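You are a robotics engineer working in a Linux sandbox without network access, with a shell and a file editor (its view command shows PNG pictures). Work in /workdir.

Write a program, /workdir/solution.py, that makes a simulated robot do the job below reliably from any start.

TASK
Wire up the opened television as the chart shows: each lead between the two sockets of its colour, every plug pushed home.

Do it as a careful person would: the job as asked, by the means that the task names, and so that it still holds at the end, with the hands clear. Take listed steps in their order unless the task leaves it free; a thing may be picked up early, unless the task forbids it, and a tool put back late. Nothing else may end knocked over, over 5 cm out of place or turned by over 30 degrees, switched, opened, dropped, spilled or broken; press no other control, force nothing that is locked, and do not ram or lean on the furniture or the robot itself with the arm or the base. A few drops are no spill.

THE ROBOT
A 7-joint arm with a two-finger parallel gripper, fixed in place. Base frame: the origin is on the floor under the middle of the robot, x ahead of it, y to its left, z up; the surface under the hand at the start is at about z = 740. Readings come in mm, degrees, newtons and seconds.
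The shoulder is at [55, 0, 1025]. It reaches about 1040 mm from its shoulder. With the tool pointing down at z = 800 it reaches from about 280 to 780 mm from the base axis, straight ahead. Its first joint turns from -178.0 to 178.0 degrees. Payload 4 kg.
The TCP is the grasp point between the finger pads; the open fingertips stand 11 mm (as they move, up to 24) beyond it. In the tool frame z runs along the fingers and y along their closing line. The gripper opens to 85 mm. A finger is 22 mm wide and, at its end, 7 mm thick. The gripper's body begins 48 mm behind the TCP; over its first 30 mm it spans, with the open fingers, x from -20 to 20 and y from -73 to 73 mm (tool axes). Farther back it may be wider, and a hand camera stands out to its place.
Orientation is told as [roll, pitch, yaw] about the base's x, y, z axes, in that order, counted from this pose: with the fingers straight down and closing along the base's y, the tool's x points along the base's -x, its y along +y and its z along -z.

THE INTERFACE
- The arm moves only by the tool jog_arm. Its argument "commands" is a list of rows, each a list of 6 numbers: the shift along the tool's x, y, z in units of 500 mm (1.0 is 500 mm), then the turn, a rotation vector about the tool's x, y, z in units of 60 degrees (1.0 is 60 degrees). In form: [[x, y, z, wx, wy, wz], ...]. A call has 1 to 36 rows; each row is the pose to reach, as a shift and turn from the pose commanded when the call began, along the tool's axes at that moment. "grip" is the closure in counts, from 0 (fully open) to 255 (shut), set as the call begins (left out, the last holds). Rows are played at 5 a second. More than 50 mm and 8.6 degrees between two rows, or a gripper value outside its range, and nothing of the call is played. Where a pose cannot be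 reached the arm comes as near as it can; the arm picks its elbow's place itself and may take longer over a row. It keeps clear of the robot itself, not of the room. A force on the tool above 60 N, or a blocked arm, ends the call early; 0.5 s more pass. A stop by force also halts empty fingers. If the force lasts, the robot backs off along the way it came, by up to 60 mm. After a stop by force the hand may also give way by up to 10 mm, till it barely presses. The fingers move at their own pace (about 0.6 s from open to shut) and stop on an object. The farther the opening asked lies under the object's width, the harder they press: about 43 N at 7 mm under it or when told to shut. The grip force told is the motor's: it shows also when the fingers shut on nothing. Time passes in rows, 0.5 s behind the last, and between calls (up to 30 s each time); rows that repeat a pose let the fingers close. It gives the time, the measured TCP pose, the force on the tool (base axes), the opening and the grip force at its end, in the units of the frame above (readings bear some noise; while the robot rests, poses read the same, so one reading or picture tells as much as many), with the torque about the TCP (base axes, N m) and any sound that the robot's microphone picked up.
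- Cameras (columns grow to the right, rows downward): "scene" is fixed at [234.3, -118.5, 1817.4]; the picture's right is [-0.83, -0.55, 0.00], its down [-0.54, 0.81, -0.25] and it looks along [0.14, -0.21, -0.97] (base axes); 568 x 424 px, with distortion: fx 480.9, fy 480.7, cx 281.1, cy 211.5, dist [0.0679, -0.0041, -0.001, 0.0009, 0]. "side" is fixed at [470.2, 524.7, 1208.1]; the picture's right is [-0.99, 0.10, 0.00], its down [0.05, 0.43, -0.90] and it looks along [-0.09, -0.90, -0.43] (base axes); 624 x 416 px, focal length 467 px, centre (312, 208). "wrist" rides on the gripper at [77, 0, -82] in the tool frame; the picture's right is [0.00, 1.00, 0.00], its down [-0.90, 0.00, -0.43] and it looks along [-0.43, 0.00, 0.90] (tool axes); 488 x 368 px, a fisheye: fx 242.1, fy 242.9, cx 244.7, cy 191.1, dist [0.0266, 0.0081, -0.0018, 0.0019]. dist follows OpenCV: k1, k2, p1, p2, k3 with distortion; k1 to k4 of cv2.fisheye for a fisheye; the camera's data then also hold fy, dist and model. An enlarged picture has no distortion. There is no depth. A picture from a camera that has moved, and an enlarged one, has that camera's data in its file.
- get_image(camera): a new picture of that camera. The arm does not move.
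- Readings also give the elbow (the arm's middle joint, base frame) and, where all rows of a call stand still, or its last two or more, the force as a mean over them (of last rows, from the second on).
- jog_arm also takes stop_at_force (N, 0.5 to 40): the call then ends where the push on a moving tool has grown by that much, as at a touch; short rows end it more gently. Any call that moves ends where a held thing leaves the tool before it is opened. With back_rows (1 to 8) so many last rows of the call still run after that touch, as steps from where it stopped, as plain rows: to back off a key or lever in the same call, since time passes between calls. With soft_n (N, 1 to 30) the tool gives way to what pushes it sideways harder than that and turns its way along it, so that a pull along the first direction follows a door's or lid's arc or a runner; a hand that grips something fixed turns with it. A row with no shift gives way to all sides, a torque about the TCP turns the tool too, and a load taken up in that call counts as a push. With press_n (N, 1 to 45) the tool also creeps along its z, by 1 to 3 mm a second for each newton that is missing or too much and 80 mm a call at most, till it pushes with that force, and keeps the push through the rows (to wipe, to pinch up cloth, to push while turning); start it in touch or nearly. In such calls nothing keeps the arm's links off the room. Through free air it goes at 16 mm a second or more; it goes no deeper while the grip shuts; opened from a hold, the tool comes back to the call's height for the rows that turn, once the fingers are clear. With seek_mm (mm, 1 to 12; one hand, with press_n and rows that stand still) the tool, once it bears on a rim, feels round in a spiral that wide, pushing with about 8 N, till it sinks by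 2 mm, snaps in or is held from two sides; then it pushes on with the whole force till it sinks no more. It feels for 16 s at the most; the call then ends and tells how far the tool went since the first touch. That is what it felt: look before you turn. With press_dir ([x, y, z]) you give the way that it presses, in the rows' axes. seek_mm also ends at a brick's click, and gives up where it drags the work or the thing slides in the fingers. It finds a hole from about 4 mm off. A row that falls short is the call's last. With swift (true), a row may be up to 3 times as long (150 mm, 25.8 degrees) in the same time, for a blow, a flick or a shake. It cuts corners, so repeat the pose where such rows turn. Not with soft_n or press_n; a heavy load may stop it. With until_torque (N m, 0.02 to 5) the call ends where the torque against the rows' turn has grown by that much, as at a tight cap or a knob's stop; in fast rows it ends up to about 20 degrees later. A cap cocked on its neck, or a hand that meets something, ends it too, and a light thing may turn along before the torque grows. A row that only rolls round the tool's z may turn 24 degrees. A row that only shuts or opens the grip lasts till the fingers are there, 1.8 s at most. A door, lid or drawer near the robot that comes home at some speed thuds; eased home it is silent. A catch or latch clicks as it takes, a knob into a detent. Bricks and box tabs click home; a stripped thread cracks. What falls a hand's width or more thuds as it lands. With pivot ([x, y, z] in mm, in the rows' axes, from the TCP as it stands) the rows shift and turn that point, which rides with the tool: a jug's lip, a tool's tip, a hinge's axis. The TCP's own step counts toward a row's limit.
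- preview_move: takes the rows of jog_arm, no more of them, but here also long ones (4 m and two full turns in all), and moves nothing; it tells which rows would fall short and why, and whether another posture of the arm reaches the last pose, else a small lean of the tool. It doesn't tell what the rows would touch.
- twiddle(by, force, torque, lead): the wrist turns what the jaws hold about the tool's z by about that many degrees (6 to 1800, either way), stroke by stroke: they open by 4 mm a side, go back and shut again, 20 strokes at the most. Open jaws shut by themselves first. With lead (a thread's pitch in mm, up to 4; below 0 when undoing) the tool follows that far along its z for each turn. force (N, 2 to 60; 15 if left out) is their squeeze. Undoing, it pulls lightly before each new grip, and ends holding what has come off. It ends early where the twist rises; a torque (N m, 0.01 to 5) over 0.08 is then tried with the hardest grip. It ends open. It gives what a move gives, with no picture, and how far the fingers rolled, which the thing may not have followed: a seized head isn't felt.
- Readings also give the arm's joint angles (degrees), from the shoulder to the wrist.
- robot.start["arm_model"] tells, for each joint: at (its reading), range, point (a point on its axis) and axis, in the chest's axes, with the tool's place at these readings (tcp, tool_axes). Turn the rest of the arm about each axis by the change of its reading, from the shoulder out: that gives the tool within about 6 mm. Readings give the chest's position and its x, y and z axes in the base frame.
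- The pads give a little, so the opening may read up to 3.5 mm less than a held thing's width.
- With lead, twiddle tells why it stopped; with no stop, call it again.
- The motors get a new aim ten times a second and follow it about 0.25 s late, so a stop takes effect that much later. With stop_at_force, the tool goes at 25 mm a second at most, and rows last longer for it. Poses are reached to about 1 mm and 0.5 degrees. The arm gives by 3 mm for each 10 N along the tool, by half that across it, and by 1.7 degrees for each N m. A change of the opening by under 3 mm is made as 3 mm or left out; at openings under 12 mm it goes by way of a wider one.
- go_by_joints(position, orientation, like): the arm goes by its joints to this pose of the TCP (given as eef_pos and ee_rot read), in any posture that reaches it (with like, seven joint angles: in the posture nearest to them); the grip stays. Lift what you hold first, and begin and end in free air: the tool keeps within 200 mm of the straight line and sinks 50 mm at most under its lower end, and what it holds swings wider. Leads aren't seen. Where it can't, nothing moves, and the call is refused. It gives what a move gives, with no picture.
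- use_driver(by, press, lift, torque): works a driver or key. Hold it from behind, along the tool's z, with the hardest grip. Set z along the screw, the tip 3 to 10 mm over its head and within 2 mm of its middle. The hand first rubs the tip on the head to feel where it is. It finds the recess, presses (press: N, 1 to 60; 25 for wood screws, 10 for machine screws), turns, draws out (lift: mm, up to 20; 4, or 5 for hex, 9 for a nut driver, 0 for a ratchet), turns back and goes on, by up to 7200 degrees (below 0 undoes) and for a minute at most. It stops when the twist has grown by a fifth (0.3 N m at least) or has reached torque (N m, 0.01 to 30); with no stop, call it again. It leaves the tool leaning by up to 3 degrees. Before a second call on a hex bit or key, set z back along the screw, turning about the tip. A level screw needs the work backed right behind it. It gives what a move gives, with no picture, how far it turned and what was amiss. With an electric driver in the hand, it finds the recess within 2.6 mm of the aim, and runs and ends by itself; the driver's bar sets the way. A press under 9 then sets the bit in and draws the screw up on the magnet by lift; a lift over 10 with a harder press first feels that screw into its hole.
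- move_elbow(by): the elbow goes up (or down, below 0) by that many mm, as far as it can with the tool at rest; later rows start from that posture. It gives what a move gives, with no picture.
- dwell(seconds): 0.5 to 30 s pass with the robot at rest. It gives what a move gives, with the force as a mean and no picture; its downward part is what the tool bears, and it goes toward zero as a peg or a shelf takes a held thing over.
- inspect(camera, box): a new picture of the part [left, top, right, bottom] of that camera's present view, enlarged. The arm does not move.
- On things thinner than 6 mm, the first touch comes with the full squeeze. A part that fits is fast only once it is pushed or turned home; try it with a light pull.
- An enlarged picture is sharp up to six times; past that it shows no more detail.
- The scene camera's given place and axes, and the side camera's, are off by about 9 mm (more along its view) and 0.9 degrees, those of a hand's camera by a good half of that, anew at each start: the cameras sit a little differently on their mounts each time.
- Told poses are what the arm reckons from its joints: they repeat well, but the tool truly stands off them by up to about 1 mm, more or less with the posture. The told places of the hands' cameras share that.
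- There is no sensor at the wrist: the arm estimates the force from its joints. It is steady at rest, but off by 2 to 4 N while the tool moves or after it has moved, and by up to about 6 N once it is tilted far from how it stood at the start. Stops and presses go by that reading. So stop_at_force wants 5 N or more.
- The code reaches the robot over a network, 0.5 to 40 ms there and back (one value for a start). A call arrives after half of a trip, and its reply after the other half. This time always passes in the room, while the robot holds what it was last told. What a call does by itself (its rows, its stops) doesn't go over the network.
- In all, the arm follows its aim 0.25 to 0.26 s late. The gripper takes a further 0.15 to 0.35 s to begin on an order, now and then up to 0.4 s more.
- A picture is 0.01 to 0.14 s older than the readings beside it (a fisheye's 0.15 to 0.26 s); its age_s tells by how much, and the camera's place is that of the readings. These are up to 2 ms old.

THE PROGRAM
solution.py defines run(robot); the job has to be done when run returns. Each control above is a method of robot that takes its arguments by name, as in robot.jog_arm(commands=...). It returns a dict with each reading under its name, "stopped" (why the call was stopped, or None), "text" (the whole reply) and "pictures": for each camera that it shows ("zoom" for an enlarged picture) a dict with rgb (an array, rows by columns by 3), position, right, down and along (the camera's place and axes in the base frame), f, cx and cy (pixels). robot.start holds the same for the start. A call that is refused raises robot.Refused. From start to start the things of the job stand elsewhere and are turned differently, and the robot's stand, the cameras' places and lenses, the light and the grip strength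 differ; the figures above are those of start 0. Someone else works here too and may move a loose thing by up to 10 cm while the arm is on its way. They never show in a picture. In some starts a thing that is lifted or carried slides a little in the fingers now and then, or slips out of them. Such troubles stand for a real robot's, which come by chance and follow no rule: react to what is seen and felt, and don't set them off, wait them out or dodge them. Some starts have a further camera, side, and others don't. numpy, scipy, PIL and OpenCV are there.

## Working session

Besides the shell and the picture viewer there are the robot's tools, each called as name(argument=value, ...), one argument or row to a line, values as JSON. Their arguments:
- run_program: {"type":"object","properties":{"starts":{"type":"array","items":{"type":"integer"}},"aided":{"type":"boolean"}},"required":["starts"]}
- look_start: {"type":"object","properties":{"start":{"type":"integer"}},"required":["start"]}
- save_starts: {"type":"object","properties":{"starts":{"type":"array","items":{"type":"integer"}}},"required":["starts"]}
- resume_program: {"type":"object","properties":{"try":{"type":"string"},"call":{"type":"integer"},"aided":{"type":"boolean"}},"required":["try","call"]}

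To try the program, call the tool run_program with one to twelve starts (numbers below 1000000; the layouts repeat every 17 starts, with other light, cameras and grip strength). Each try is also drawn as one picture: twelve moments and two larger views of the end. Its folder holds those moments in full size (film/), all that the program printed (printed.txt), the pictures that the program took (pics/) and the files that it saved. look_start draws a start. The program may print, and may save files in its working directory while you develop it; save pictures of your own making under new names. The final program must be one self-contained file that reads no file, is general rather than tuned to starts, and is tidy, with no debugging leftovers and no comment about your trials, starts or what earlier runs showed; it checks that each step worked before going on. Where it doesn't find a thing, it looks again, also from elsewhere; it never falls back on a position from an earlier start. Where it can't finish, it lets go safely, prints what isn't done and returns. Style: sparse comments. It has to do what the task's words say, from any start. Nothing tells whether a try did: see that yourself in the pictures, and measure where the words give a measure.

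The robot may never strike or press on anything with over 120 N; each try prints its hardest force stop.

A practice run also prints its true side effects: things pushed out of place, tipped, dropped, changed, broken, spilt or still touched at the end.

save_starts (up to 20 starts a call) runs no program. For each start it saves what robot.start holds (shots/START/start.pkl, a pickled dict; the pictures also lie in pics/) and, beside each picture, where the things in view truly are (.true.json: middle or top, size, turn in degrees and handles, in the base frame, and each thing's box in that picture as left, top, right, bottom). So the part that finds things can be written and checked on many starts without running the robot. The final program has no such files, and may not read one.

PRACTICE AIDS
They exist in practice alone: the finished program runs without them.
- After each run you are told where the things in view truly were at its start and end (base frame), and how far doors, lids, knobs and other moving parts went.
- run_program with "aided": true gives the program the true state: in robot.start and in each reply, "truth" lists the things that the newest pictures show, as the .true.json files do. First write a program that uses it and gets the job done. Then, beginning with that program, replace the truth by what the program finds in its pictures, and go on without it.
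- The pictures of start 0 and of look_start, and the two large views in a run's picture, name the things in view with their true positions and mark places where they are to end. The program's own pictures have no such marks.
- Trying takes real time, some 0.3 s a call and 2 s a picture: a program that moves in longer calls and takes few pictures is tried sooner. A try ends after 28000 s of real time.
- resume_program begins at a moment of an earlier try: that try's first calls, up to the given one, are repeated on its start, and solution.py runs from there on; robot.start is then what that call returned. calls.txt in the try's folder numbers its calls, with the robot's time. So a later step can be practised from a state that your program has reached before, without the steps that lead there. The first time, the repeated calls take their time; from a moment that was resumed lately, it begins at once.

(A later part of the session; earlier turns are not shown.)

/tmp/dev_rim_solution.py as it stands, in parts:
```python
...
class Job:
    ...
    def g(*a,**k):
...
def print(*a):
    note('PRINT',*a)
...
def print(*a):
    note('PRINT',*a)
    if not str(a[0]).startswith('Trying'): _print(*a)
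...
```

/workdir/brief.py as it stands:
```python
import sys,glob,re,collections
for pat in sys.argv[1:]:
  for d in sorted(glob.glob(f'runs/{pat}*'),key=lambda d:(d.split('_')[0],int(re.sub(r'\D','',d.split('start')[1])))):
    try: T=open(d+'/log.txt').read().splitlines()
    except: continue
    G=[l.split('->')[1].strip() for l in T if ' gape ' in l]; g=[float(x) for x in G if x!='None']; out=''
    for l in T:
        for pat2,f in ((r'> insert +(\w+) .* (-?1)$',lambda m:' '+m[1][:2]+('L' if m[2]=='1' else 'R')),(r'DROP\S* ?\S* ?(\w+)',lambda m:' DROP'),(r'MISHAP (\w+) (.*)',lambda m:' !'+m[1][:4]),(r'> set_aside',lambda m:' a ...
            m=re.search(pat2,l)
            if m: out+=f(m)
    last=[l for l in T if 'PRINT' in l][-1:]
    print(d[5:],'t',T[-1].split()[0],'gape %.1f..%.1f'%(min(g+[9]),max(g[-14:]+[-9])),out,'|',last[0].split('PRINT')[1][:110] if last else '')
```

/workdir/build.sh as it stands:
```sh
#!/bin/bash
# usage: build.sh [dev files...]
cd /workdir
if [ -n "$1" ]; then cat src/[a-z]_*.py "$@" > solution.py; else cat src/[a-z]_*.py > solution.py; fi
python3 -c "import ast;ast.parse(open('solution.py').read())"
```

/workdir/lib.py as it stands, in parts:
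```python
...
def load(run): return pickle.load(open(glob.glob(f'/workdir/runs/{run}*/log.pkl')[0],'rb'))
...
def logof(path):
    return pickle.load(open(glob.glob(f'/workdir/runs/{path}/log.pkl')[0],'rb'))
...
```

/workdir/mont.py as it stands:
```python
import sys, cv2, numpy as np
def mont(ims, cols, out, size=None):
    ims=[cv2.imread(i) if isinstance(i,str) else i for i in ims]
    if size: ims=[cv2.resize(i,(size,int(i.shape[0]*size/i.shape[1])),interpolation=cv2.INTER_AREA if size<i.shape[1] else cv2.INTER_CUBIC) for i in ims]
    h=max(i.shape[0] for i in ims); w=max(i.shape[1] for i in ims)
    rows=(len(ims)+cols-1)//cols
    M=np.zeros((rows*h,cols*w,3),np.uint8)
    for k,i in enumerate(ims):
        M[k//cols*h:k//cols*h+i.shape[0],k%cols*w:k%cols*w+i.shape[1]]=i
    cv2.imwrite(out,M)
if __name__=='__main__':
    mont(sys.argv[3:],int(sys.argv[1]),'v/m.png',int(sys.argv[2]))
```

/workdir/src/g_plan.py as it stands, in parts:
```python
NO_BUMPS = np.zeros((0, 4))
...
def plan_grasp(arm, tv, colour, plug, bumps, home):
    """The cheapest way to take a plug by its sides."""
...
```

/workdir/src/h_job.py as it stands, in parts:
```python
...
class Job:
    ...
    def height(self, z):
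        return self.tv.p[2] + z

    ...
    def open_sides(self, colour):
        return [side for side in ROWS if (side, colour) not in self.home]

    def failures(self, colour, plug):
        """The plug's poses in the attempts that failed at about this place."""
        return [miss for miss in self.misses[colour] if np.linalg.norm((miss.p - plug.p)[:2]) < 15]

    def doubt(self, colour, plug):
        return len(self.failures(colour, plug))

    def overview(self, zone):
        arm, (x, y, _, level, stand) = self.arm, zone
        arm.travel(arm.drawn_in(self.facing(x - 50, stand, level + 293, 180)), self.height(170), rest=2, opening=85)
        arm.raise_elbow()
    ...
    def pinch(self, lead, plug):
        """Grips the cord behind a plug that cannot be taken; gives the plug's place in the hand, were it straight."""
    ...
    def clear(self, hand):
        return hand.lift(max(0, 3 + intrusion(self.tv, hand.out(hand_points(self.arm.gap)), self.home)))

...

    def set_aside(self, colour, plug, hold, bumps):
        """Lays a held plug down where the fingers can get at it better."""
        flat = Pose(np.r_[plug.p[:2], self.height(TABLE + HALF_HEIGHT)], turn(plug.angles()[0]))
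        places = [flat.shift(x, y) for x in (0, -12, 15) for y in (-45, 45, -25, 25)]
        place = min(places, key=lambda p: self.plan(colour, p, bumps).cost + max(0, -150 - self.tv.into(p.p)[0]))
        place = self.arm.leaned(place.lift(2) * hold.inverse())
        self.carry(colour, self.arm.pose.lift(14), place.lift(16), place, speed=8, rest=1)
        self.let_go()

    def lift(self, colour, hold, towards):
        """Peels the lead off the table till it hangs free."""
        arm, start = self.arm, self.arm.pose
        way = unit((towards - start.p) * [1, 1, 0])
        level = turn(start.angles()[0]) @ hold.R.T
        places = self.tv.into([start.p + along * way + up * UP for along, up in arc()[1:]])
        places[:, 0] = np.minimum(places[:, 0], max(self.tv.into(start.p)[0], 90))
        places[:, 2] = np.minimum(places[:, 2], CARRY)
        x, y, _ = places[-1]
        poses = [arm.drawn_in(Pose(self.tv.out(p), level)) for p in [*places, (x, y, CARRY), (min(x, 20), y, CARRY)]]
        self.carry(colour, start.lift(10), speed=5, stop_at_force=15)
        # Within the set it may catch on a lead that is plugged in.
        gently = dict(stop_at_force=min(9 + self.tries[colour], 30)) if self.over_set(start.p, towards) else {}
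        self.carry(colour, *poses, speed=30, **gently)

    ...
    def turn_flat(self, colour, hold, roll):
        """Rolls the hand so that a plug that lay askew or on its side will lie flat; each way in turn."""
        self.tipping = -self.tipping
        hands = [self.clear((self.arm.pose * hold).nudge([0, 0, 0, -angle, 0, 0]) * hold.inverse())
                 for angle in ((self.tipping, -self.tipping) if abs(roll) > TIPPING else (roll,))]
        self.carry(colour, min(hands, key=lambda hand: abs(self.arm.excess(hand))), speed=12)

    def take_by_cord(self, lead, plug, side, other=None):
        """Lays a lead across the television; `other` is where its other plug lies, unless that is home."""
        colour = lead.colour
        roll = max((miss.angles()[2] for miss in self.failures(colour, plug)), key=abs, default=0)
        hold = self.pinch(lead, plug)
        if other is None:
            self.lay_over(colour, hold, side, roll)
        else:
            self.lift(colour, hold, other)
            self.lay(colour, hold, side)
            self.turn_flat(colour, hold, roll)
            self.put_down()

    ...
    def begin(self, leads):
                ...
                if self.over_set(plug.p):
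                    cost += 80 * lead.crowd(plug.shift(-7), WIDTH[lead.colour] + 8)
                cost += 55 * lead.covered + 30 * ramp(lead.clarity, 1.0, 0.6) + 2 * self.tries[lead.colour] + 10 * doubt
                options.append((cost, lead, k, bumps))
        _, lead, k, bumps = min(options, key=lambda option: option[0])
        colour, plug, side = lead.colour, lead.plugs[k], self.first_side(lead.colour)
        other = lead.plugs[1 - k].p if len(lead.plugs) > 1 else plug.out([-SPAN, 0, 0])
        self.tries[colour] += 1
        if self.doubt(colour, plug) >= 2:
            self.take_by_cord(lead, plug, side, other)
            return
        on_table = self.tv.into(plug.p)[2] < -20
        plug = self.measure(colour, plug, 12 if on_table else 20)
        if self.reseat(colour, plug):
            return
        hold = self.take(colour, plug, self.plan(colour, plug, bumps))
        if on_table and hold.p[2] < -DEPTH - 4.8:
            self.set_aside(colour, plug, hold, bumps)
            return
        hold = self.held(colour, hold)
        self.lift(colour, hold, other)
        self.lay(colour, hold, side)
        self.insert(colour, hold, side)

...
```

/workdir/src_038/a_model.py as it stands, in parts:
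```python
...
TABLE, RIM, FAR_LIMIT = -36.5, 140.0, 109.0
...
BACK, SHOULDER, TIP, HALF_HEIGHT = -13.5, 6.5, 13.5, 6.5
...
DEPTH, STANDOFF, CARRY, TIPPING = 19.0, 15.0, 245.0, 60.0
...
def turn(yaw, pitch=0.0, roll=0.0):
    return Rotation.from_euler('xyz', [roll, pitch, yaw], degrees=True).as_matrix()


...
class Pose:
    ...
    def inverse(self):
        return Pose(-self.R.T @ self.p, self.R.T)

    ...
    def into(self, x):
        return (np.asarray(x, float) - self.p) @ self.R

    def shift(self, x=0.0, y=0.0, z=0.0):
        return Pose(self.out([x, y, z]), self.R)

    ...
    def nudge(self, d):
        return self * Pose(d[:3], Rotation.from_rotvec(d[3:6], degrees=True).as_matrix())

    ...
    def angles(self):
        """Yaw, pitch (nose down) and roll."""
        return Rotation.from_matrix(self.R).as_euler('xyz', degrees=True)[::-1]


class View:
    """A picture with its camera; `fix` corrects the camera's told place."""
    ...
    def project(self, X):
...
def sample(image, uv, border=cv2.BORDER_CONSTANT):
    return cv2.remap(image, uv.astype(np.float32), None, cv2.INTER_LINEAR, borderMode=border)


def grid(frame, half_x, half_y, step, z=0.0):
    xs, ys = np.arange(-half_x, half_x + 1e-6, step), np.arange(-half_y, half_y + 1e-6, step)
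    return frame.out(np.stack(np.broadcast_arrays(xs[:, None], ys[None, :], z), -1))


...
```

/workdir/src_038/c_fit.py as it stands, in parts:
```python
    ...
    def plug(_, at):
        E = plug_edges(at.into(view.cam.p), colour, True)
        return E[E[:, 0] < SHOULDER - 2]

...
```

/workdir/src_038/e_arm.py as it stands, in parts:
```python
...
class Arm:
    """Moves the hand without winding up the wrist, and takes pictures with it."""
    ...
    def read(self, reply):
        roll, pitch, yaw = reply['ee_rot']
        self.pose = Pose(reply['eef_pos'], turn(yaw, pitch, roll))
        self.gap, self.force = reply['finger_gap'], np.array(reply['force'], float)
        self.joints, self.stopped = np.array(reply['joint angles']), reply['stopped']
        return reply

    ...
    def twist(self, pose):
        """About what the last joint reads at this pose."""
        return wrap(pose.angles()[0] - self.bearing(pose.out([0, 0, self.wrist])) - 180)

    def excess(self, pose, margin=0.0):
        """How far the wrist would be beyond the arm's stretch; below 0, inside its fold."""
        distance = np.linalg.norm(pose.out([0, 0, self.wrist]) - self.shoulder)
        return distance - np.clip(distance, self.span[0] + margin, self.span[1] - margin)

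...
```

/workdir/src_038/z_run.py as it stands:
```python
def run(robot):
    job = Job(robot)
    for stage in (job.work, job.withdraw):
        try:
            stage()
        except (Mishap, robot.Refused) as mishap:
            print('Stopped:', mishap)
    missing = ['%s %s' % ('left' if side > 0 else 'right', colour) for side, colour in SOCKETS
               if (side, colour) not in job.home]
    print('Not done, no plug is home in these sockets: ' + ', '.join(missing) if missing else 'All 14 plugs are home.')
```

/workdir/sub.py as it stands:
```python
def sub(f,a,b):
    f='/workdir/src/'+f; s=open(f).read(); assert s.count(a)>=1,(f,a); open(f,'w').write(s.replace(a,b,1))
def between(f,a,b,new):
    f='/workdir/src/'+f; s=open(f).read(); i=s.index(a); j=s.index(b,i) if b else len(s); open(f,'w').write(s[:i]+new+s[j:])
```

View /workdir/v/m.png

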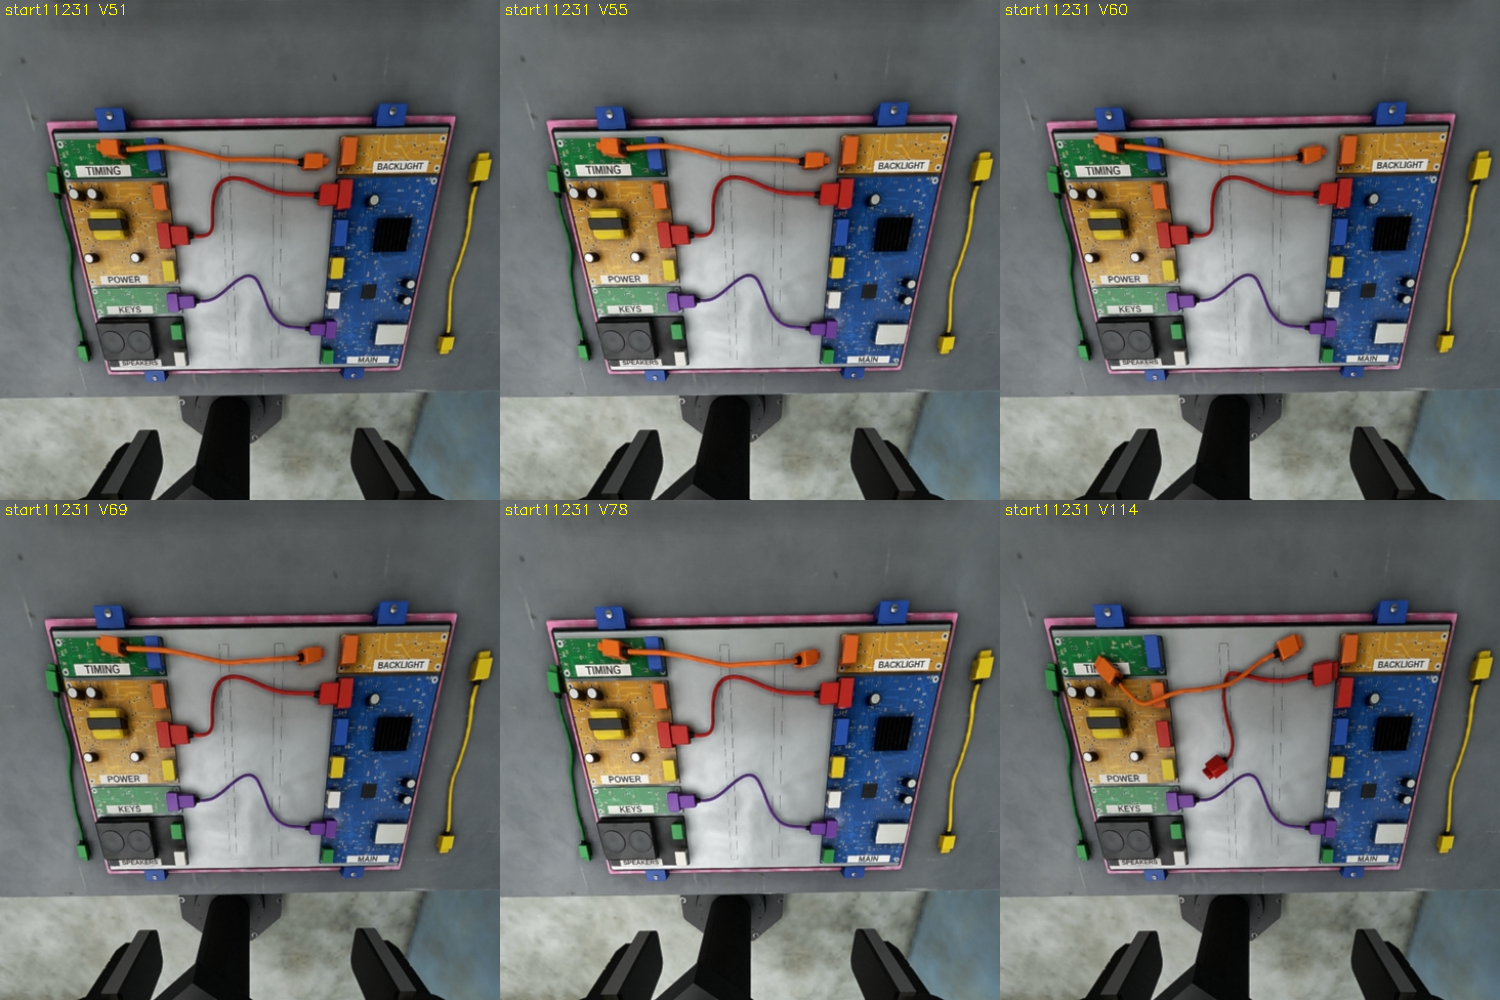

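```bash
cd /workdir; sed -n 86,112p src_ok021/h_job.py; grep -n -A22 'def plan_grasp' src_ok021/g_plan.py; sed -n 243,286p src_ok021/h_job.py; grep -E 'MISHAP|> take|  take|measure ->|> (lift|set_aside|put_down)' runs/022_start1/log.txt | awk '$1>440' | cut -c1-190 | head -50
```

```text
        return plug

    def take(self, colour, plug, grasp):
        """Grips a plug; gives its pose in the hand."""
        arm = self.arm
        if grasp.hand.into(plug.p)[2] < -28:
            self.misses.append((colour, plug.p))
            raise Mishap('there is no room for the fingers beside the %s plug' % colour)
        self.tries[colour] += 1
        arm.travel(grasp.hand.shift(z=28), self.height(60), speed=25, opening=grasp.opening)
        arm.move(grasp.hand, speed=5, rest=1, stop_at_force=12)
        short = grasp.hand.into(arm.pose.p)[2]
        if arm.pose.into(plug.p)[2] < -28.5 or not arm.near(grasp.hand.shift(z=short), 3, 3):
            self.misses.append((colour, plug.p))
            raise Mishap('the fingers met something beside the %s plug' % colour)
        if short > 1.5:
            arm.move(arm.pose.shift(z=1 if arm.stopped else short), rest=1)
        arm.grip(0)
        if not -3 < arm.gap - WIDTH[colour] < 3.5:
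            self.misses.append((colour, plug.p))
            raise Mishap('the fingers did not close on the %s plug' % colour)
        self.holding = colour
        seen = arm.pose.inverse() * plug
        _, pitch, roll = seen.angles()
        askew = max(arm.gap - WIDTH[colour] - 0.2, 0) * 5
        return Pose(seen.p * [1, 0, 1], turn(0, pitch, np.clip(roll, -askew, askew)))

56:def plan_grasp(arm, tv, colour, plug, bumps, home):
57-    """The cheapest way to take a plug by its sides."""
58-    yaw, pitch, roll = plug.angles()
59-    options = []
60-    for tilt, room, ahead in itertools.product((0, -8, 8, -16, 16, -24, 24), (12, 8, 5), (7.5, 6, 9.5)):
61-        R = arm.leaned(Pose(plug.p, turn(yaw, np.clip(pitch, -20, 30), np.clip(roll, -25, 25) + tilt)).shift(-ahead, 0, DEPTH)).R
62-        hand, opening = Pose(plug.p, R).shift(-ahead, 0, DEPTH), WIDTH[colour] + room
63-        points = np.vstack([hand_points(opening), hand_points(opening - room / 2 - 1)[:14]])
64-        rise = intrusion(tv, hand.out(points), bumps, home)
65-        hand = hand.shift(z=rise / R[2, 2])
66-        skew = abs((hand.inverse() * plug).angles()[2])
67-        x, y, _ = tv.into(hand.p)
68-        cost = (rise + 3 * max(rise - 7, 0) + 0.3 * skew + 0.012 * (12 - room) ** 2 + 0.03 * (12 - room)
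69-                + 0.3 * abs(ahead - 7.5) + 6 * (rise > 4.2) + 4 * abs(arm.excess(hand, -4))
70-                + 0.15 * np.degrees(np.arccos(min(R[2, 2], 1.0))) + 20 * (x > 130 and abs(y) < 310)
71-                + 2 * ramp(abs(arm.twist(hand)), 100, 160) + 50 * (abs(arm.twist(hand)) > 168))
72-        options.append(Grasp(cost, hand, opening))
73-    return min(options, key=lambda option: option.cost)
74-
75-
76-def arc():
77-    """Where a held plug is, (towards the other plug, up), while the other one keeps its place on the ground."""
78-    angles = np.radians(np.linspace(0, 62, 9))
    def begin(self, leads):
        """Takes the lead that comes away most easily and plugs in one end."""
        options = []
        for lead in leads:
            bumps = np.vstack([np.zeros((0, 4))] + [other.bumps() for other in leads if other is not lead])
            for k, plug in enumerate(lead.plugs):
                cost = self.plan(lead.colour, plug, bumps).cost + 40 * lead.covered
                options.append((cost + 2 * self.tries[lead.colour] + 10 * self.doubt(lead.colour, plug), lead, k, bumps))
        _, lead, k, bumps = min(options, key=lambda option: option[0])
        colour, on_table = lead.colour, abs(self.tv.into(lead.plugs[k].p)[1]) > 218
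        plug = self.measure(colour, lead.plugs[k], 12 if on_table else 20)
        hold = self.take(colour, plug, self.plan(colour, plug, bumps))
        if on_table and hold.p[2] < -DEPTH - 4.8:
            return self.set_aside(colour, plug, hold, bumps)
        hold, side = self.held(colour, hold), self.first_side(colour)
        self.lift(colour, hold, lead.plugs[1 - k].p if len(lead.plugs) > 1 else plug.out([-SPAN, 0, 0]))
        self.lay(colour, hold, side)
        self.insert(colour, hold, side)

    def locate(self, side, colour):
        """The free end of a lead whose other end is home."""
        guess = self.overhang(side, colour)
        if self.doubt(colour, guess) < 2:
            with contextlib.suppress(Mishap):
                return self.measure(colour, guess, 20)
        for zone in [INSIDE] + BESIDE:
            for lead in self.survey(zone, [colour]):
                if np.linalg.norm(lead.plugs[0].p - self.seat(-side, colour).p) < SPAN + 30:
                    return self.measure(colour, lead.plugs[0], 20)
        raise Mishap('the free end of the %s lead is not to be seen' % colour)

    def finish(self, colour):
        """Plugs in the second end of a lead."""
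        arm, side = self.arm, 1 if (-1, colour) in self.home else -1
        self.tries[colour] += 1
        plug = self.locate(side, colour)
        hold = self.held(colour, self.take(colour, plug, self.plan(colour, plug)))
        slack = unit((self.seat(-side, colour).p - plug.p) * [1, 1, 0])
        high = Pose(np.r_[(plug.p + 25 * slack)[:2], self.height(36)], turn(plug.angles()[0]))
        front = self.seat(side, colour).shift(-STANDOFF, 0, 26)
        self.carry(colour, Pose(arm.pose.p + 6 * slack + 14 * UP, arm.pose.R), high * hold.inverse(),
                   front * hold.inverse(), speed=12)
        self.insert(colour, hold, side)

  446 #301    measure -> P(507.31 -182.17 793.22|-93.0 5.8 6.5) 
  446 #301 > take  blue P(507.31 -182.17 793.22|-93.0 5.8 6.5) G(1.8 P(505.46 -176.52 812.76|-93.0 5.8 6.5) o32)
  451 #304    take -> P(6.60 0.00 -19.14|0.0 0.2 -0.0) F[-0.7 -0.5 -0.5] gap 20.4 P(504.60 -177.30 812.70|-93.1 5.6 6.5) j3 -50
  480 #327    measure -> P(337.73 -378.32 746.52|166.2 -0.5 1.4) 
  480 #327 > take  white P(337.73 -378.32 746.52|166.2 -0.5 1.4) G(1.2 P(345.29 -379.68 766.40|166.2 -0.5 1.4) o25)
  485 #330    take -> P(7.79 -0.00 -20.55|0.0 0.0 0.0) F[-1.  -1.2 -1.7] gap 13.2 P(345.50 -380.10 767.00|166.4 -0.5 1.4) j3 -14
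  485 #331 > lift  white P(7.91 -0.09 -20.44|-0.0 0.1 -0.0) [ 550.08 -438.47  747.62]
  520 #352    measure -> P(285.32 -181.98 793.27|-90.6 7.7 2.4) 
  520 #352 > take  white P(285.32 -181.98 793.27|-90.6 7.7 2.4) G(2.4 P(284.58 -177.08 813.09|-90.6 7.7 2.4) o25)
  525 #355    take -> P(6.95 -0.00 -19.47|0.0 -0.0 0.0) F[-2.6 -0.6 -1.2] gap 12.8 P(285.10 -177.70 813.50|-90.3 7.7 2.4) j3 -73
  540 #368 > take  white P(361.50 -135.84 784.54|-90.2 0.0 -0.0) G(0.7 P(361.53 -128.34 803.54|-90.2 0.0 -0.0) o21)
  545 #371    take -> P(7.35 -0.00 -19.06|0.0 0.0 0.0) F[-0.6 -0.9  0.1] gap 13.2 P(361.70 -128.50 803.60|-90.5 0.0 0.1) j3 -64
  576 #391    measure -> P(476.99 -125.12 777.22|-83.8 3.6 -0.6) 
  576 #391 > take  red P(476.99 -125.12 777.22|-83.8 3.6 -0.6) G(8.8 P(479.40 -116.69 799.75|-83.8 3.6 -8.6) o25)
  581 #394    take -> P(10.12 -0.00 -22.81|0.0 0.2 3.0) F[ 0.2  0.3 -1.7] gap 20.8 P(479.70 -116.00 800.30|-83.7 3.4 -8.8) j3 -16
  581 #395 > lift  red P(10.27 0.03 -22.69|-0.4 0.4 4.0) [453.04  94.15 790.91]
  613 #416    measure -> P(485.18 80.04 793.09|78.0 7.7 16.4) 
  613 #416 > take  red P(485.18 80.04 793.09|78.0 7.7 16.4) G(10.9 P(481.56 75.98 814.20|78.0 7.7 -7.6) o32)
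  618 #419    take -> P(7.35 0.00 -20.80|-0.0 -0.0 9.0) F[0.  0.  0.7] gap 22.0 P(481.50 76.20 814.50|78.0 7.7 -7.8) j3 36
  657 #450    measure -> P(350.82 -19.19 780.86|86.6 0.5 55.8) 
  657 #450 > take  purple P(350.82 -19.19 780.86|86.6 0.5 55.8) G(15.4 P(353.35 -26.69 799.69|86.6 0.5 9.0) o28)
  661 #453 MISHAP take the fingers did not close on the purple plug
  661 #453 > put_down 
  675 #464    measure -> P(321.64 -152.22 785.58|179.8 3.0 96.4) 
  675 #464 > take  purple P(321.64 -152.22 785.58|179.8 3.0 96.4) G(28.5 P(328.13 -149.13 805.61|179.8 3.0 9.0) o28)
  679 #467    take -> P(7.10 0.00 -20.13|0.0 -0.1 0.0) F[-1.2 -1.6 -1.4] gap 15.2 P(327.70 -149.00 805.80|179.9 3.0 9.0) j3 27
  679 #468 > lift  purple P(7.70 0.02 -19.61|0.0 -4.2 -0.0) [ 425.93 -161.59  785.14]
  681 #469 MISHAP lift the purple plug was lost or caught on the way
  681 #469 > put_down 
  694 #480    measure -> P(344.46 -25.99 779.61|87.8 0.8 25.4) 
  694 #480 > take  purple P(344.46 -25.99 779.61|87.8 0.8 25.4) G(7.4 P(347.29 -33.31 799.34|87.8 0.8 9.0) o24)
  699 #483    take -> P(7.38 -0.00 -19.87|0.0 0.3 1.0) F[-1.3  0.3 -1.2] gap 16.4 P(347.30 -33.30 799.30|88.0 0.5 9.3) j3 17
  699 #484 > lift  purple P(6.83 0.05 -20.34|-0.2 0.2 1.1) [ 425.4  -169.09  785.14]
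  732 #505    measure -> P(383.17 -164.40 785.87|-69.8 19.0 88.9) 
  732 #505 > take  purple P(383.17 -164.40 785.87|-69.8 19.0 88.9) G(66.0 P(379.55 -169.45 819.02|-69.8 19.0 9.0) o24)
  732 #505 MISHAP take there is no room for the fingers beside the purple plug
  732 #505 > put_down 
  740 #513    measure -> P(383.24 -164.60 786.23|-70.1 19.7 89.6) 
  740 #513 > take  purple P(383.24 -164.60 786.23|-70.1 19.7 89.6) G(64.2 P(379.75 -169.84 818.86|-70.1 19.7 9.0) o24)
  740 #513 MISHAP take there is no room for the fingers beside the purple plug
  740 #513 > put_down 
  748 #521    measure -> P(383.17 -164.27 786.51|-69.9 18.1 89.7) 
  748 #521 > take  purple P(383.17 -164.27 786.51|-69.9 18.1 89.7) G(64.4 P(379.37 -168.61 819.22|-69.9 18.1 9.0) o24)
  748 #521 MISHAP take there is no room for the fingers beside the purple plug
  748 #521 > put_down 
  755 #529    measure -> P(383.10 -164.36 786.02|-69.9 18.2 89.0) 
  755 #529 > take  purple P(383.10 -164.36 786.02|-69.9 18.2 89.0) G(66.0 P(379.31 -168.97 819.18|-69.9 18.2 9.0) o24)
  755 #529 MISHAP take there is no room for the fingers beside the purple plug
  755 #529 > put_down 
  763 #537    measure -> P(383.31 -164.25 786.18|-70.0 18.0 89.6) 
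```

```bash
cd /workdir; grep -nE '> (begin|lift|lay|pinch|put_down)|MISHAP|STOPPED|  pinch ->|gape|SOUND' runs/039_start11231/log.txt | awk '$2>680 && $2<1000' | cut -c1-200 | head -50
```

```text
263:  684 #351 > begin  [L(orange cov0.7 cl1.41 [[550.0, -479.0], [385.0, -599.0]])]
267:  691 #357 MISHAP take the orange plug lies on its side gap 27.3
269:  691 #357 > put_down 
272:  700 #361 > begin  [L(orange cov0.7 cl1.42 [[549.0, -479.0], [384.0, -599.0]])]
274:  700 #361 > pinch  L(orange cov0.7 cl1.42 [[549.0, -479.0], [384.0, -599.0]]) P(384.22 -599.47 784.22|-138.0 0.0 0.0)
276:  710 #365    pinch -> P(44.89 0.00 -22.00|0.0 0.0 0.0) F[-1.3 -2.2  2.7] gap 2.1 P(405.50 -582.30 797.60|-140.2 0.1 0.2) j3 -15
277:  710 #365 > lift  orange P(44.89 0.00 -22.00|0.0 0.0 0.0) [ 548.8  -478.59  784.22]
278:  725 #367 > lay  orange P(44.89 0.00 -22.00|0.0 0.0 0.0) -1
279:  735 #370 > put_down 
282:  747 #376 > begin  [L(orange cov0.1 cl1.64 [[541.0, -466.0], [394.0, -603.0]])]
286:  755 #382 MISHAP take the orange plug lies on its side gap 28.1
288:  755 #382 > put_down 
291:  763 #386 > begin  [L(orange cov0.1 cl1.65 [[541.0, -467.0], [395.0, -604.0]])]
295:  772 #392 MISHAP take the orange plug lies on its side gap 28.1
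297:  772 #392 > put_down 
300:  781 #396 > begin  [L(orange cov0.6 cl1.45 [[541.0, -467.0], [395.0, -604.0]])]
302:  781 #396 > pinch  L(orange cov0.6 cl1.45 [[541.0, -467.0], [395.0, -604.0]]) P(541.39 -466.91 784.22|35.0 0.0 0.0)
304:  791 #400    pinch -> P(82.73 0.00 -22.00|0.0 0.0 0.0) F[0.2 0.4 4. ] gap 2.3 P(493.90 -508.30 818.70|37.4 -0.3 0.0) j3 19
305:  791 #400 > lift  orange P(82.73 0.00 -22.00|0.0 0.0 0.0) [ 394.82 -603.72  784.22]
306:  805 #402 > lay  orange P(82.73 0.00 -22.00|0.0 0.0 0.0) -1
307:  821 #406 > put_down 
310:  833 #412 > begin  [L(orange cov0.2 cl1.94 [[410.0, -606.0], [536.0, -454.0]])]
317:  848 #422 > lift  orange P(7.03 0.12 -18.81|-0.0 7.2 0.0) [ 536.1  -454.12  784.22]
318:  864 #424 > lay  orange P(7.03 0.12 -18.81|-0.0 7.2 0.0) -1
328:  884 #437    gape  -1 orange -> None 
329:  884 #437 MISHAP secure the orange plug is not home gap 22.9
331:  884 #437 > put_down 
334:  891 #441 > begin  [L(orange cov0.0 cl1.35 [[385.0, -626.0]])]
341:  904 #451 > lift  orange P(7.82 -0.02 -19.57|-0.0 7.2 0.0) [ 530.43 -459.01  784.22]
342:  919 #453 > lay  orange P(7.82 -0.02 -19.57|-0.0 7.2 0.0) -1
353:  939 #466    gape  -1 orange -> -0.38 
356:  947 #470    gape  1 red -> None 
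357:  947 #470 MISHAP secure the red plug is not home gap 84.5
359:  947 #470 > put_down 
362:  954 #478 MISHAP measure the red plug is not where it was seen gap 32.0
365:  962 #481    gape  -1 red -> 6.84 
366:  962 #481 MISHAP secure the red plug is not home gap 32.0
368:  962 #481 > put_down 
371:  968 #485 > begin  [L(red cov0.0 cl1.55 [[356.0, -606.0], [388.0, -463.0]])]
378:  982 #495 > lift  red P(7.23 0.47 -23.75|-1.5 -11.7 3.3) [ 355.64 -605.8   784.22]
379:  997 #497 > lay  red P(7.23 0.47 -23.75|-1.5 -11.7 3.3) -1
```

```bash
cd /workdir; python3 - <<'E'
import json,glob
from lib import *
names=set()
for s in range(17):
    T={}
    for f in glob.glob('shots/%d/**/*.true.json'%s,recursive=True):
        J=json.load(open(f))
        for t in (J if isinstance(J,list) else J.get('things',J)): T.setdefault(t['name'],t)
    names|=set(T)
print(names)
class R: start=pickle.load(open('shots/11/start.pkl','rb'))
arm=Arm(R); D=logof('039_start11231'); tv=Pose(*D['tv'])
p=Pose([677,-385,745.5],turn(-28)); g=plan_grasp(arm,tv,'orange',p,NO_BUMPS,set())
print(g.cost,g.hand.p,g.hand.angles(),arm.twist(g.hand),arm.excess(g.hand),tv.into(p.p))
# chart seen from above
ims=[]
for run in ['039_start11231']+[d.split('/')[1] for d in sorted(glob.glob('runs/038*'))[:5]]:
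    D=logof(run); tv=Pose(*D['tv']); s=int(run.split('start')[1])%17
    S=pickle.load(open('shots/%d/start.pkl'%s,'rb')); v=View(S['pictures']['scene'])
    im=sample(v.rgb,v.project(grid(tv.shift(150),350,500,2,TABLE)))[::-1,::-1,::-1].copy()
    for x in range(-100,501,100): cv2.line(im,(0,int((500-x)/2)),(500,int((500-x)/2)),(0,255,255),1)
    for y in range(-400,401,100): cv2.line(im,(int((500-y)/2),0),(int((500-y)/2),350),(0,255,255),1)
    ims.append(im)
cv2.imwrite('v/m.png',np.vstack([np.hstack(ims[:3]),np.hstack(ims[3:])]))
E
```

```text
{'green plug', 'purple plug', 'orange lead', 'green lead', 'red lead', 'yellow plug', 'purple lead', 'yellow lead', 'red plug', 'blue plug', 'orange plug', 'blue lead'}
37.985460868451064 [ 675.01 -375.97  770.06] [-28.   0. -16.] 176.64956599044092 0.0 [150.53 305.06 -30.72]
```

View /workdir/v/m.png

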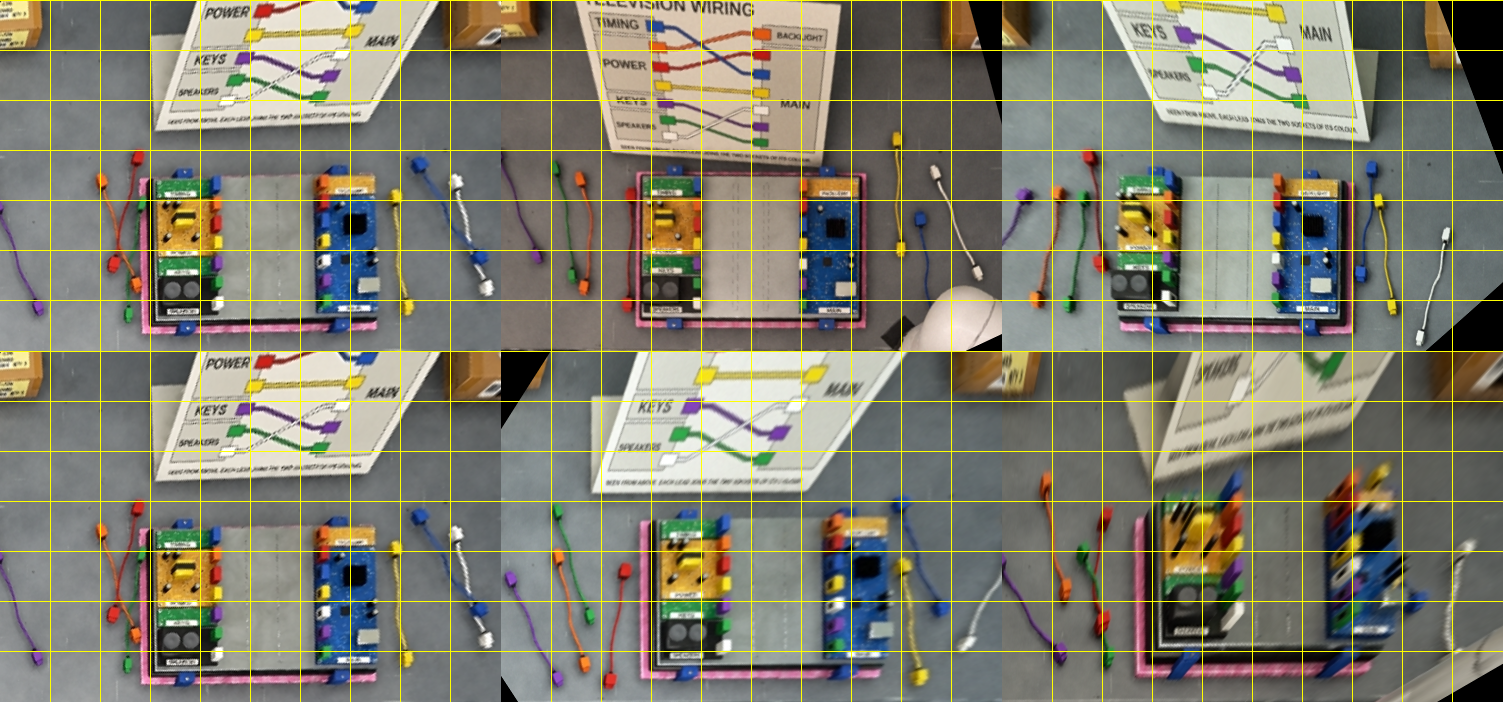

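```bash
cd /workdir; python3 - <<'E'
import glob,re,collections
n=collections.Counter()
for d in sorted(glob.glob('runs/0[123]*')):
    try: T=open(d+'/log.txt').read().splitlines()
    except: continue
    if any('DROP' in l for l in T) or len(T)<200: continue
    n[d[5:8]]+=1
    last=''
    for l in T:
        m=re.search(r'> (\w+) +(\w+)',l)
        if m: last=m[1]+' '+m[2]
        if 'left the tool' in l or 'SOUND' in l and 'thud' in l: print(d[5:],l.split()[0],last,re.search(r'gap \S+',l)[0] if 'gap' in l else l[-30:])
print(n,sum(n.values()))
E
python3 brief.py 027 037 038 | cut -c1-250 | sed -E 's/ (re|bl|or|ye|pu|gr|wh)[LR]//g; s/All 14 plugs are home/ok/; s/gape [^ ]+//'
```

```text
014_start8 368 take blue gap 0.0
021_start11 216 set_aside orange gap 0.0
021_start16 52 lift purple gap 0.0
027_start11231 387 take orange gap 0.0
037_start20400 71 lift red gap 0.0
037_start20490 194 bring purple gap 0.0
038_start30645 320 lift orange gap 15.7
038_start30645 345 lift orange gap 16.3
038_start30645 369 lift orange gap 16.8
Counter({'014': 12, '027': 12, '037': 12, '038': 12, '021': 6, '019': 4, '039': 4, '031': 2, '013': 1}) 65
027_start1021 t 613   |  ok.
027_start2042 t 644   !take |  ok.
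027_start3063 t 622   |  ok.
027_start4084 t 614   |  ok.
027_start5105 t 639   !inse |  ok.
027_start6126 t 615   |  ok.
027_start7147 t 615   |  ok.
027_start8168 t 597   |  ok.
027_start9189 t 646   aside |  ok.
027_start10210 t 629   aside |  ok.
027_start11231 t 774   stop !take P67 !take !take P31 !meas STOP(stopped in row 1: the ) !take P50 |  ok.
027_start12252 t 615   |  ok.
037_start20400 t 778   STOP(stopped in row 17: the) !lift !meas !meas !pinc !pinc !pinc |  ok.
037_start20414 t 658   aside |  ok.
037_start20415 t 637   |  ok.
037_start20416 t 642   !take |  ok.
037_start20418 t 626   |  ok.
037_start20436 t 661   !take |  ok.
037_start20454 t 629   |  ok.
037_start20472 t 636   |  ok.
037_start20490 t 690   STOP(stopped in row 5: the ) !brin !take P50 |  ok.
037_start20508 t 634   |  ok.
037_start20526 t 627   |  ok.
037_start20544 t 618   |  ok.
038_start30609 t 684   aside aside |  ok.
038_start30627 t 652   aside |  ok.
038_start30645 t 1448   !take STOP(stopped in row 2: the ) !lift STOP(stopped in row 2: the ) !lift STOP(stopped in row 2: the ) !lift !meas !secu !meas !secu !take !take P82 !take
038_start30663 t 639   |  ok.
038_start30681 t 629   |  ok.
038_start30699 t 687   aside |  ok.
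038_start30717 t 634   |  ok.
038_start30735 t 690   !take !inse |  ok.
038_start30753 t 635   |  ok.
038_start30788 t 641   !meas |  ok.
038_start30806 t 658   !take |  ok.
038_start30824 t 640   |  ok.
```

```bash
cd /workdir; python3 - <<'E'
from sub import *
between('h_job.py','''    def set_aside(self''','''        place = min(places''','''    def set_aside(self, colour, plug, hold, bumps):
        """Lays a held plug down where the fingers can get at it better; held by its cord, it is drawn there."""
        flat = Pose(np.r_[plug.p[:2], self.height(TABLE + HALF_HEIGHT)], turn(plug.angles()[0]))
        places = [flat.shift(x, y) for x in ((0, -12, 15) if hold.p[0] < 20 else (-50, -70)) for y in (-45, 45, -25, 25)]
''')
sub('h_job.py','''    def doubt(self, colour, plug):
        return len(self.failures(colour, plug))
''','''    def doubt(self, colour, plug):
        return len(self.failures(colour, plug))

    def roll(self, colour, plug):
        return max((miss.angles()[2] for miss in self.failures(colour, plug)), key=abs, default=0)
''')
sub('h_job.py','''        colour = lead.colour
        roll = max((miss.angles()[2] for miss in self.failures(colour, plug)), key=abs, default=0)
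''','''        colour, roll = lead.colour, self.roll(lead.colour, plug)
''')
sub('h_job.py','''        if self.doubt(colour, plug) >= 2:
            self.take_by_cord(lead, plug, side, other)
            return
        on_table = self.tv.into(plug.p)[2] < -20
''','''        on_table = self.tv.into(plug.p)[2] < -20
        if self.doubt(colour, plug) >= 2:
            if on_table and abs(self.roll(colour, plug)) < TIPPING and self.tries[colour] < 10:
                self.set_aside(colour, plug, self.pinch(lead, plug), bumps)
            else:
                self.take_by_cord(lead, plug, side, other)
            return
''')
sub('h_job.py','''        hands = [self.clear((self.arm.pose * hold).nudge([0, 0, 0, -angle, 0, 0]) * hold.inverse())
                 for angle in ((self.tipping, -self.tipping) if abs(roll) > TIPPING else (roll,))]
''','''        angles = (self.tipping, -self.tipping) if abs(roll) > 82 else (np.clip(roll, -TIPPING, TIPPING),)
        hands = [self.clear((self.arm.pose * hold).nudge([0, 0, 0, -angle, 0, 0]) * hold.inverse()) for angle in angles]
''')
sub('h_job.py','min(9 + self.tries[colour], 30)','9 + self.tries[colour] / 2')
E
awk 'length>120{print FILENAME": "FNR}' src/*.py
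cat > dev_two.py <<'E'
_step=Job.step
def step_short(self,zones):
    if not any(self.open_sides(c) for c in ('orange','green')): return False
    return _step(self,zones)
Job.step=step_short
E
./build.sh dev_log.py dev_two.py dev3.py
```

```text
src/h_job.py: 200
```

run_program(
  starts=[30645,11231,51011,51028],
)

```text
start 30645: the program ran to its end; ended at 452 s after 292 calls; force stops 0; side effects: none; picture: runs/040_start30645/film.png
truly, at the start (base frame, mm): red lead middle [600.0, -376.0, 745.0]; red plug middle [543.0, -281.0, 747.0], turned 31.0 degrees; red plug middle [657.0, -470.0, 746.0], turned -148.0 degrees; green lead middle [522.0, -313.0, 745.0]; green plug middle [452.0, -229.0, 746.0], turned 42.0 degrees; green plug middle [586.0, -403.0, 755.0], turned -147.0 degrees; orange lead middle [579.0, -333.0, 744.0]; orange plug middle [481.0, -283.0, 747.0], turned 63.0 degrees; orange plug middle [677.0, -385.0, 746.0], turned -118.0 degrees; purple lead middle [691.0, -161.0, 743.0]; purple plug middle [589.0, -116.0, 746.0], turned 66.0 degrees; purple plug middle [791.0, -206.0, 746.0], turned -114.0 degrees; yellow lead middle [153.0, -691.0, 743.0]; yellow plug middle [68.0, -619.0, 746.0], turned 50.0 degrees; yellow plug middle [236.0, -762.0, 746.0], turned -130.0 degrees; blue lead middle [141.0, -814.0, 744.0]
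truly, at the end (base frame, mm): red lead middle [376.0, -527.0, 777.0]; red plug middle [345.0, -611.0, 785.0], turned 135.0 degrees; red plug middle [443.0, -459.0, 784.0], turned -45.0 degrees; green lead middle [290.0, -433.0, 777.0]; green plug middle [362.0, -379.0, 784.0], turned -44.0 degrees; green plug middle [211.0, -477.0, 785.0], turned 135.0 degrees; orange lead middle [439.0, -567.0, 778.0]; orange plug middle [372.0, -638.0, 784.0], turned 135.0 degrees; orange plug middle [470.0, -486.0, 784.0], turned -45.0 degrees; purple lead middle [324.0, -467.0, 778.0]; purple plug middle [389.0, -406.0, 784.0], turned -45.0 degrees; purple plug middle [237.0, -504.0, 785.0], turned 135.0 degrees; yellow lead middle [153.0, -691.0, 743.0]; yellow plug middle [68.0, -619.0, 746.0], turned 50.0 degrees; yellow plug middle [236.0, -762.0, 746.0], turned -130.0 degrees; blue lead middle [141.0, -814.0, 744.0]

start 11231: the program ran to its end; ended at 440 s after 293 calls; force stops 0; side effects: none; picture: runs/040_start11231/film.png
truly, at the start (base frame, mm): red lead middle [600.0, -375.0, 745.0]; red plug middle [543.0, -281.0, 747.0], turned 31.0 degrees; red plug middle [657.0, -470.0, 746.0], turned -148.0 degrees; green lead middle [522.0, -313.0, 745.0]; green plug middle [452.0, -228.0, 746.0], turned 42.0 degrees; green plug middle [586.0, -402.0, 755.0], turned -147.0 degrees; orange lead middle [579.0, -333.0, 744.0]; orange plug middle [481.0, -282.0, 747.0], turned 63.0 degrees; orange plug middle [677.0, -385.0, 746.0], turned -118.0 degrees; purple lead middle [691.0, -161.0, 743.0]; purple plug middle [590.0, -116.0, 746.0], turned 66.0 degrees; purple plug middle [791.0, -206.0, 746.0], turned -114.0 degrees; yellow lead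 middle [153.0, -691.0, 743.0]; yellow plug middle [68.0, -619.0, 746.0], turned 50.0 degrees; yellow plug middle [237.0, -762.0, 746.0], turned -130.0 degrees; blue lead middle [142.0, -814.0, 744.0]
truly, at the end (base frame, mm): red lead middle [376.0, -527.0, 777.0]; red plug middle [345.0, -611.0, 784.0], turned 135.0 degrees; red plug middle [443.0, -459.0, 785.0], turned -46.0 degrees; green lead middle [293.0, -435.0, 777.0]; green plug middle [362.0, -379.0, 785.0], turned -44.0 degrees; green plug middle [211.0, -477.0, 784.0], turned 135.0 degrees; orange lead middle [440.0, -567.0, 778.0]; orange plug middle [372.0, -638.0, 784.0], turned 135.0 degrees; orange plug middle [470.0, -486.0, 785.0], turned -45.0 degrees; purple lead middle [324.0, -468.0, 778.0]; purple plug middle [389.0, -406.0, 785.0], turned -44.0 degrees; purple plug middle [238.0, -504.0, 785.0], turned 135.0 degrees; yellow lead middle [153.0, -691.0, 743.0]; yellow plug middle [68.0, -619.0, 746.0], turned 50.0 degrees; yellow plug middle [237.0, -762.0, 746.0], turned -130.0 degrees; blue lead middle [142.0, -814.0, 744.0]

start 51011: the program ran to its end; ended at 433 s after 288 calls; force stops 0; side effects: none; picture: runs/040_start51011/film.png
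truly, at the start (base frame, mm): red lead middle [600.0, -376.0, 745.0]; red plug middle [543.0, -281.0, 747.0], turned 31.0 degrees; red plug middle [657.0, -470.0, 746.0], turned -148.0 degrees; green lead middle [522.0, -313.0, 745.0]; green plug middle [452.0, -229.0, 746.0], turned 42.0 degrees; green plug middle [586.0, -403.0, 755.0], turned -147.0 degrees; orange lead middle [579.0, -333.0, 744.0]; orange plug middle [481.0, -283.0, 747.0], turned 63.0 degrees; orange plug middle [677.0, -385.0, 746.0], turned -118.0 degrees; purple lead middle [691.0, -161.0, 743.0]; purple plug middle [589.0, -116.0, 746.0], turned 66.0 degrees; purple plug middle [791.0, -206.0, 746.0], turned -114.0 degrees; yellow lead middle [153.0, -691.0, 743.0]; yellow plug middle [68.0, -619.0, 746.0], turned 50.0 degrees; yellow plug middle [236.0, -762.0, 746.0], turned -130.0 degrees; blue lead middle [141.0, -814.0, 744.0]
truly, at the end (base frame, mm): red lead middle [413.0, -540.0, 777.0]; red plug middle [345.0, -611.0, 784.0], turned 135.0 degrees; red plug middle [443.0, -459.0, 785.0], turned -45.0 degrees; green lead middle [290.0, -433.0, 777.0]; green plug middle [362.0, -379.0, 785.0], turned -44.0 degrees; green plug middle [211.0, -477.0, 784.0], turned 135.0 degrees; orange lead middle [438.0, -565.0, 778.0]; orange plug middle [372.0, -638.0, 784.0], turned 135.0 degrees; orange plug middle [470.0, -486.0, 785.0], turned -45.0 degrees; purple lead middle [323.0, -467.0, 777.0]; purple plug middle [389.0, -406.0, 785.0], turned -44.0 degrees; purple plug middle [237.0, -504.0, 784.0], turned 135.0 degrees; yellow lead middle [153.0, -691.0, 743.0]; yellow plug middle [68.0, -619.0, 746.0], turned 50.0 degrees; yellow plug middle [236.0, -762.0, 746.0], turned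 -130.0 degrees; blue lead middle [141.0, -814.0, 744.0]

start 51028: the program ran to its end; ended at 426 s after 283 calls; force stops 0; side effects: none; picture: runs/040_start51028/film.png
truly, at the start (base frame, mm): red lead middle [600.0, -375.0, 745.0]; red plug middle [543.0, -281.0, 747.0], turned 31.0 degrees; red plug middle [657.0, -470.0, 746.0], turned -148.0 degrees; green lead middle [522.0, -313.0, 745.0]; green plug middle [452.0, -228.0, 746.0], turned 42.0 degrees; green plug middle [586.0, -402.0, 755.0], turned -147.0 degrees; orange lead middle [579.0, -333.0, 744.0]; orange plug middle [481.0, -282.0, 747.0], turned 63.0 degrees; orange plug middle [677.0, -385.0, 746.0], turned -118.0 degrees; purple lead middle [691.0, -161.0, 743.0]; purple plug middle [590.0, -116.0, 746.0], turned 66.0 degrees; purple plug middle [791.0, -206.0, 746.0], turned -114.0 degrees; yellow lead middle [153.0, -691.0, 743.0]; yellow plug middle [68.0, -619.0, 746.0], turned 50.0 degrees; yellow plug middle [237.0, -762.0, 746.0], turned -130.0 degrees; blue lead middle [142.0, -814.0, 744.0]
truly, at the end (base frame, mm): red lead middle [376.0, -527.0, 778.0]; red plug middle [345.0, -611.0, 784.0], turned 135.0 degrees; red plug middle [443.0, -459.0, 785.0], turned -45.0 degrees; green lead middle [291.0, -433.0, 777.0]; green plug middle [362.0, -378.0, 784.0], turned -45.0 degrees; green plug middle [211.0, -477.0, 785.0], turned 135.0 degrees; orange lead middle [439.0, -566.0, 778.0]; orange plug middle [372.0, -638.0, 784.0], turned 135.0 degrees; orange plug middle [470.0, -486.0, 785.0], turned -45.0 degrees; purple lead middle [324.0, -468.0, 777.0]; purple plug middle [389.0, -405.0, 785.0], turned -44.0 degrees; purple plug middle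 [238.0, -504.0, 784.0], turned 135.0 degrees; yellow lead middle [153.0, -691.0, 743.0]; yellow plug middle [68.0, -619.0, 746.0], turned 50.0 degrees; yellow plug middle [237.0, -762.0, 746.0], turned -130.0 degrees; blue lead middle [142.0, -814.0, 744.0]
```

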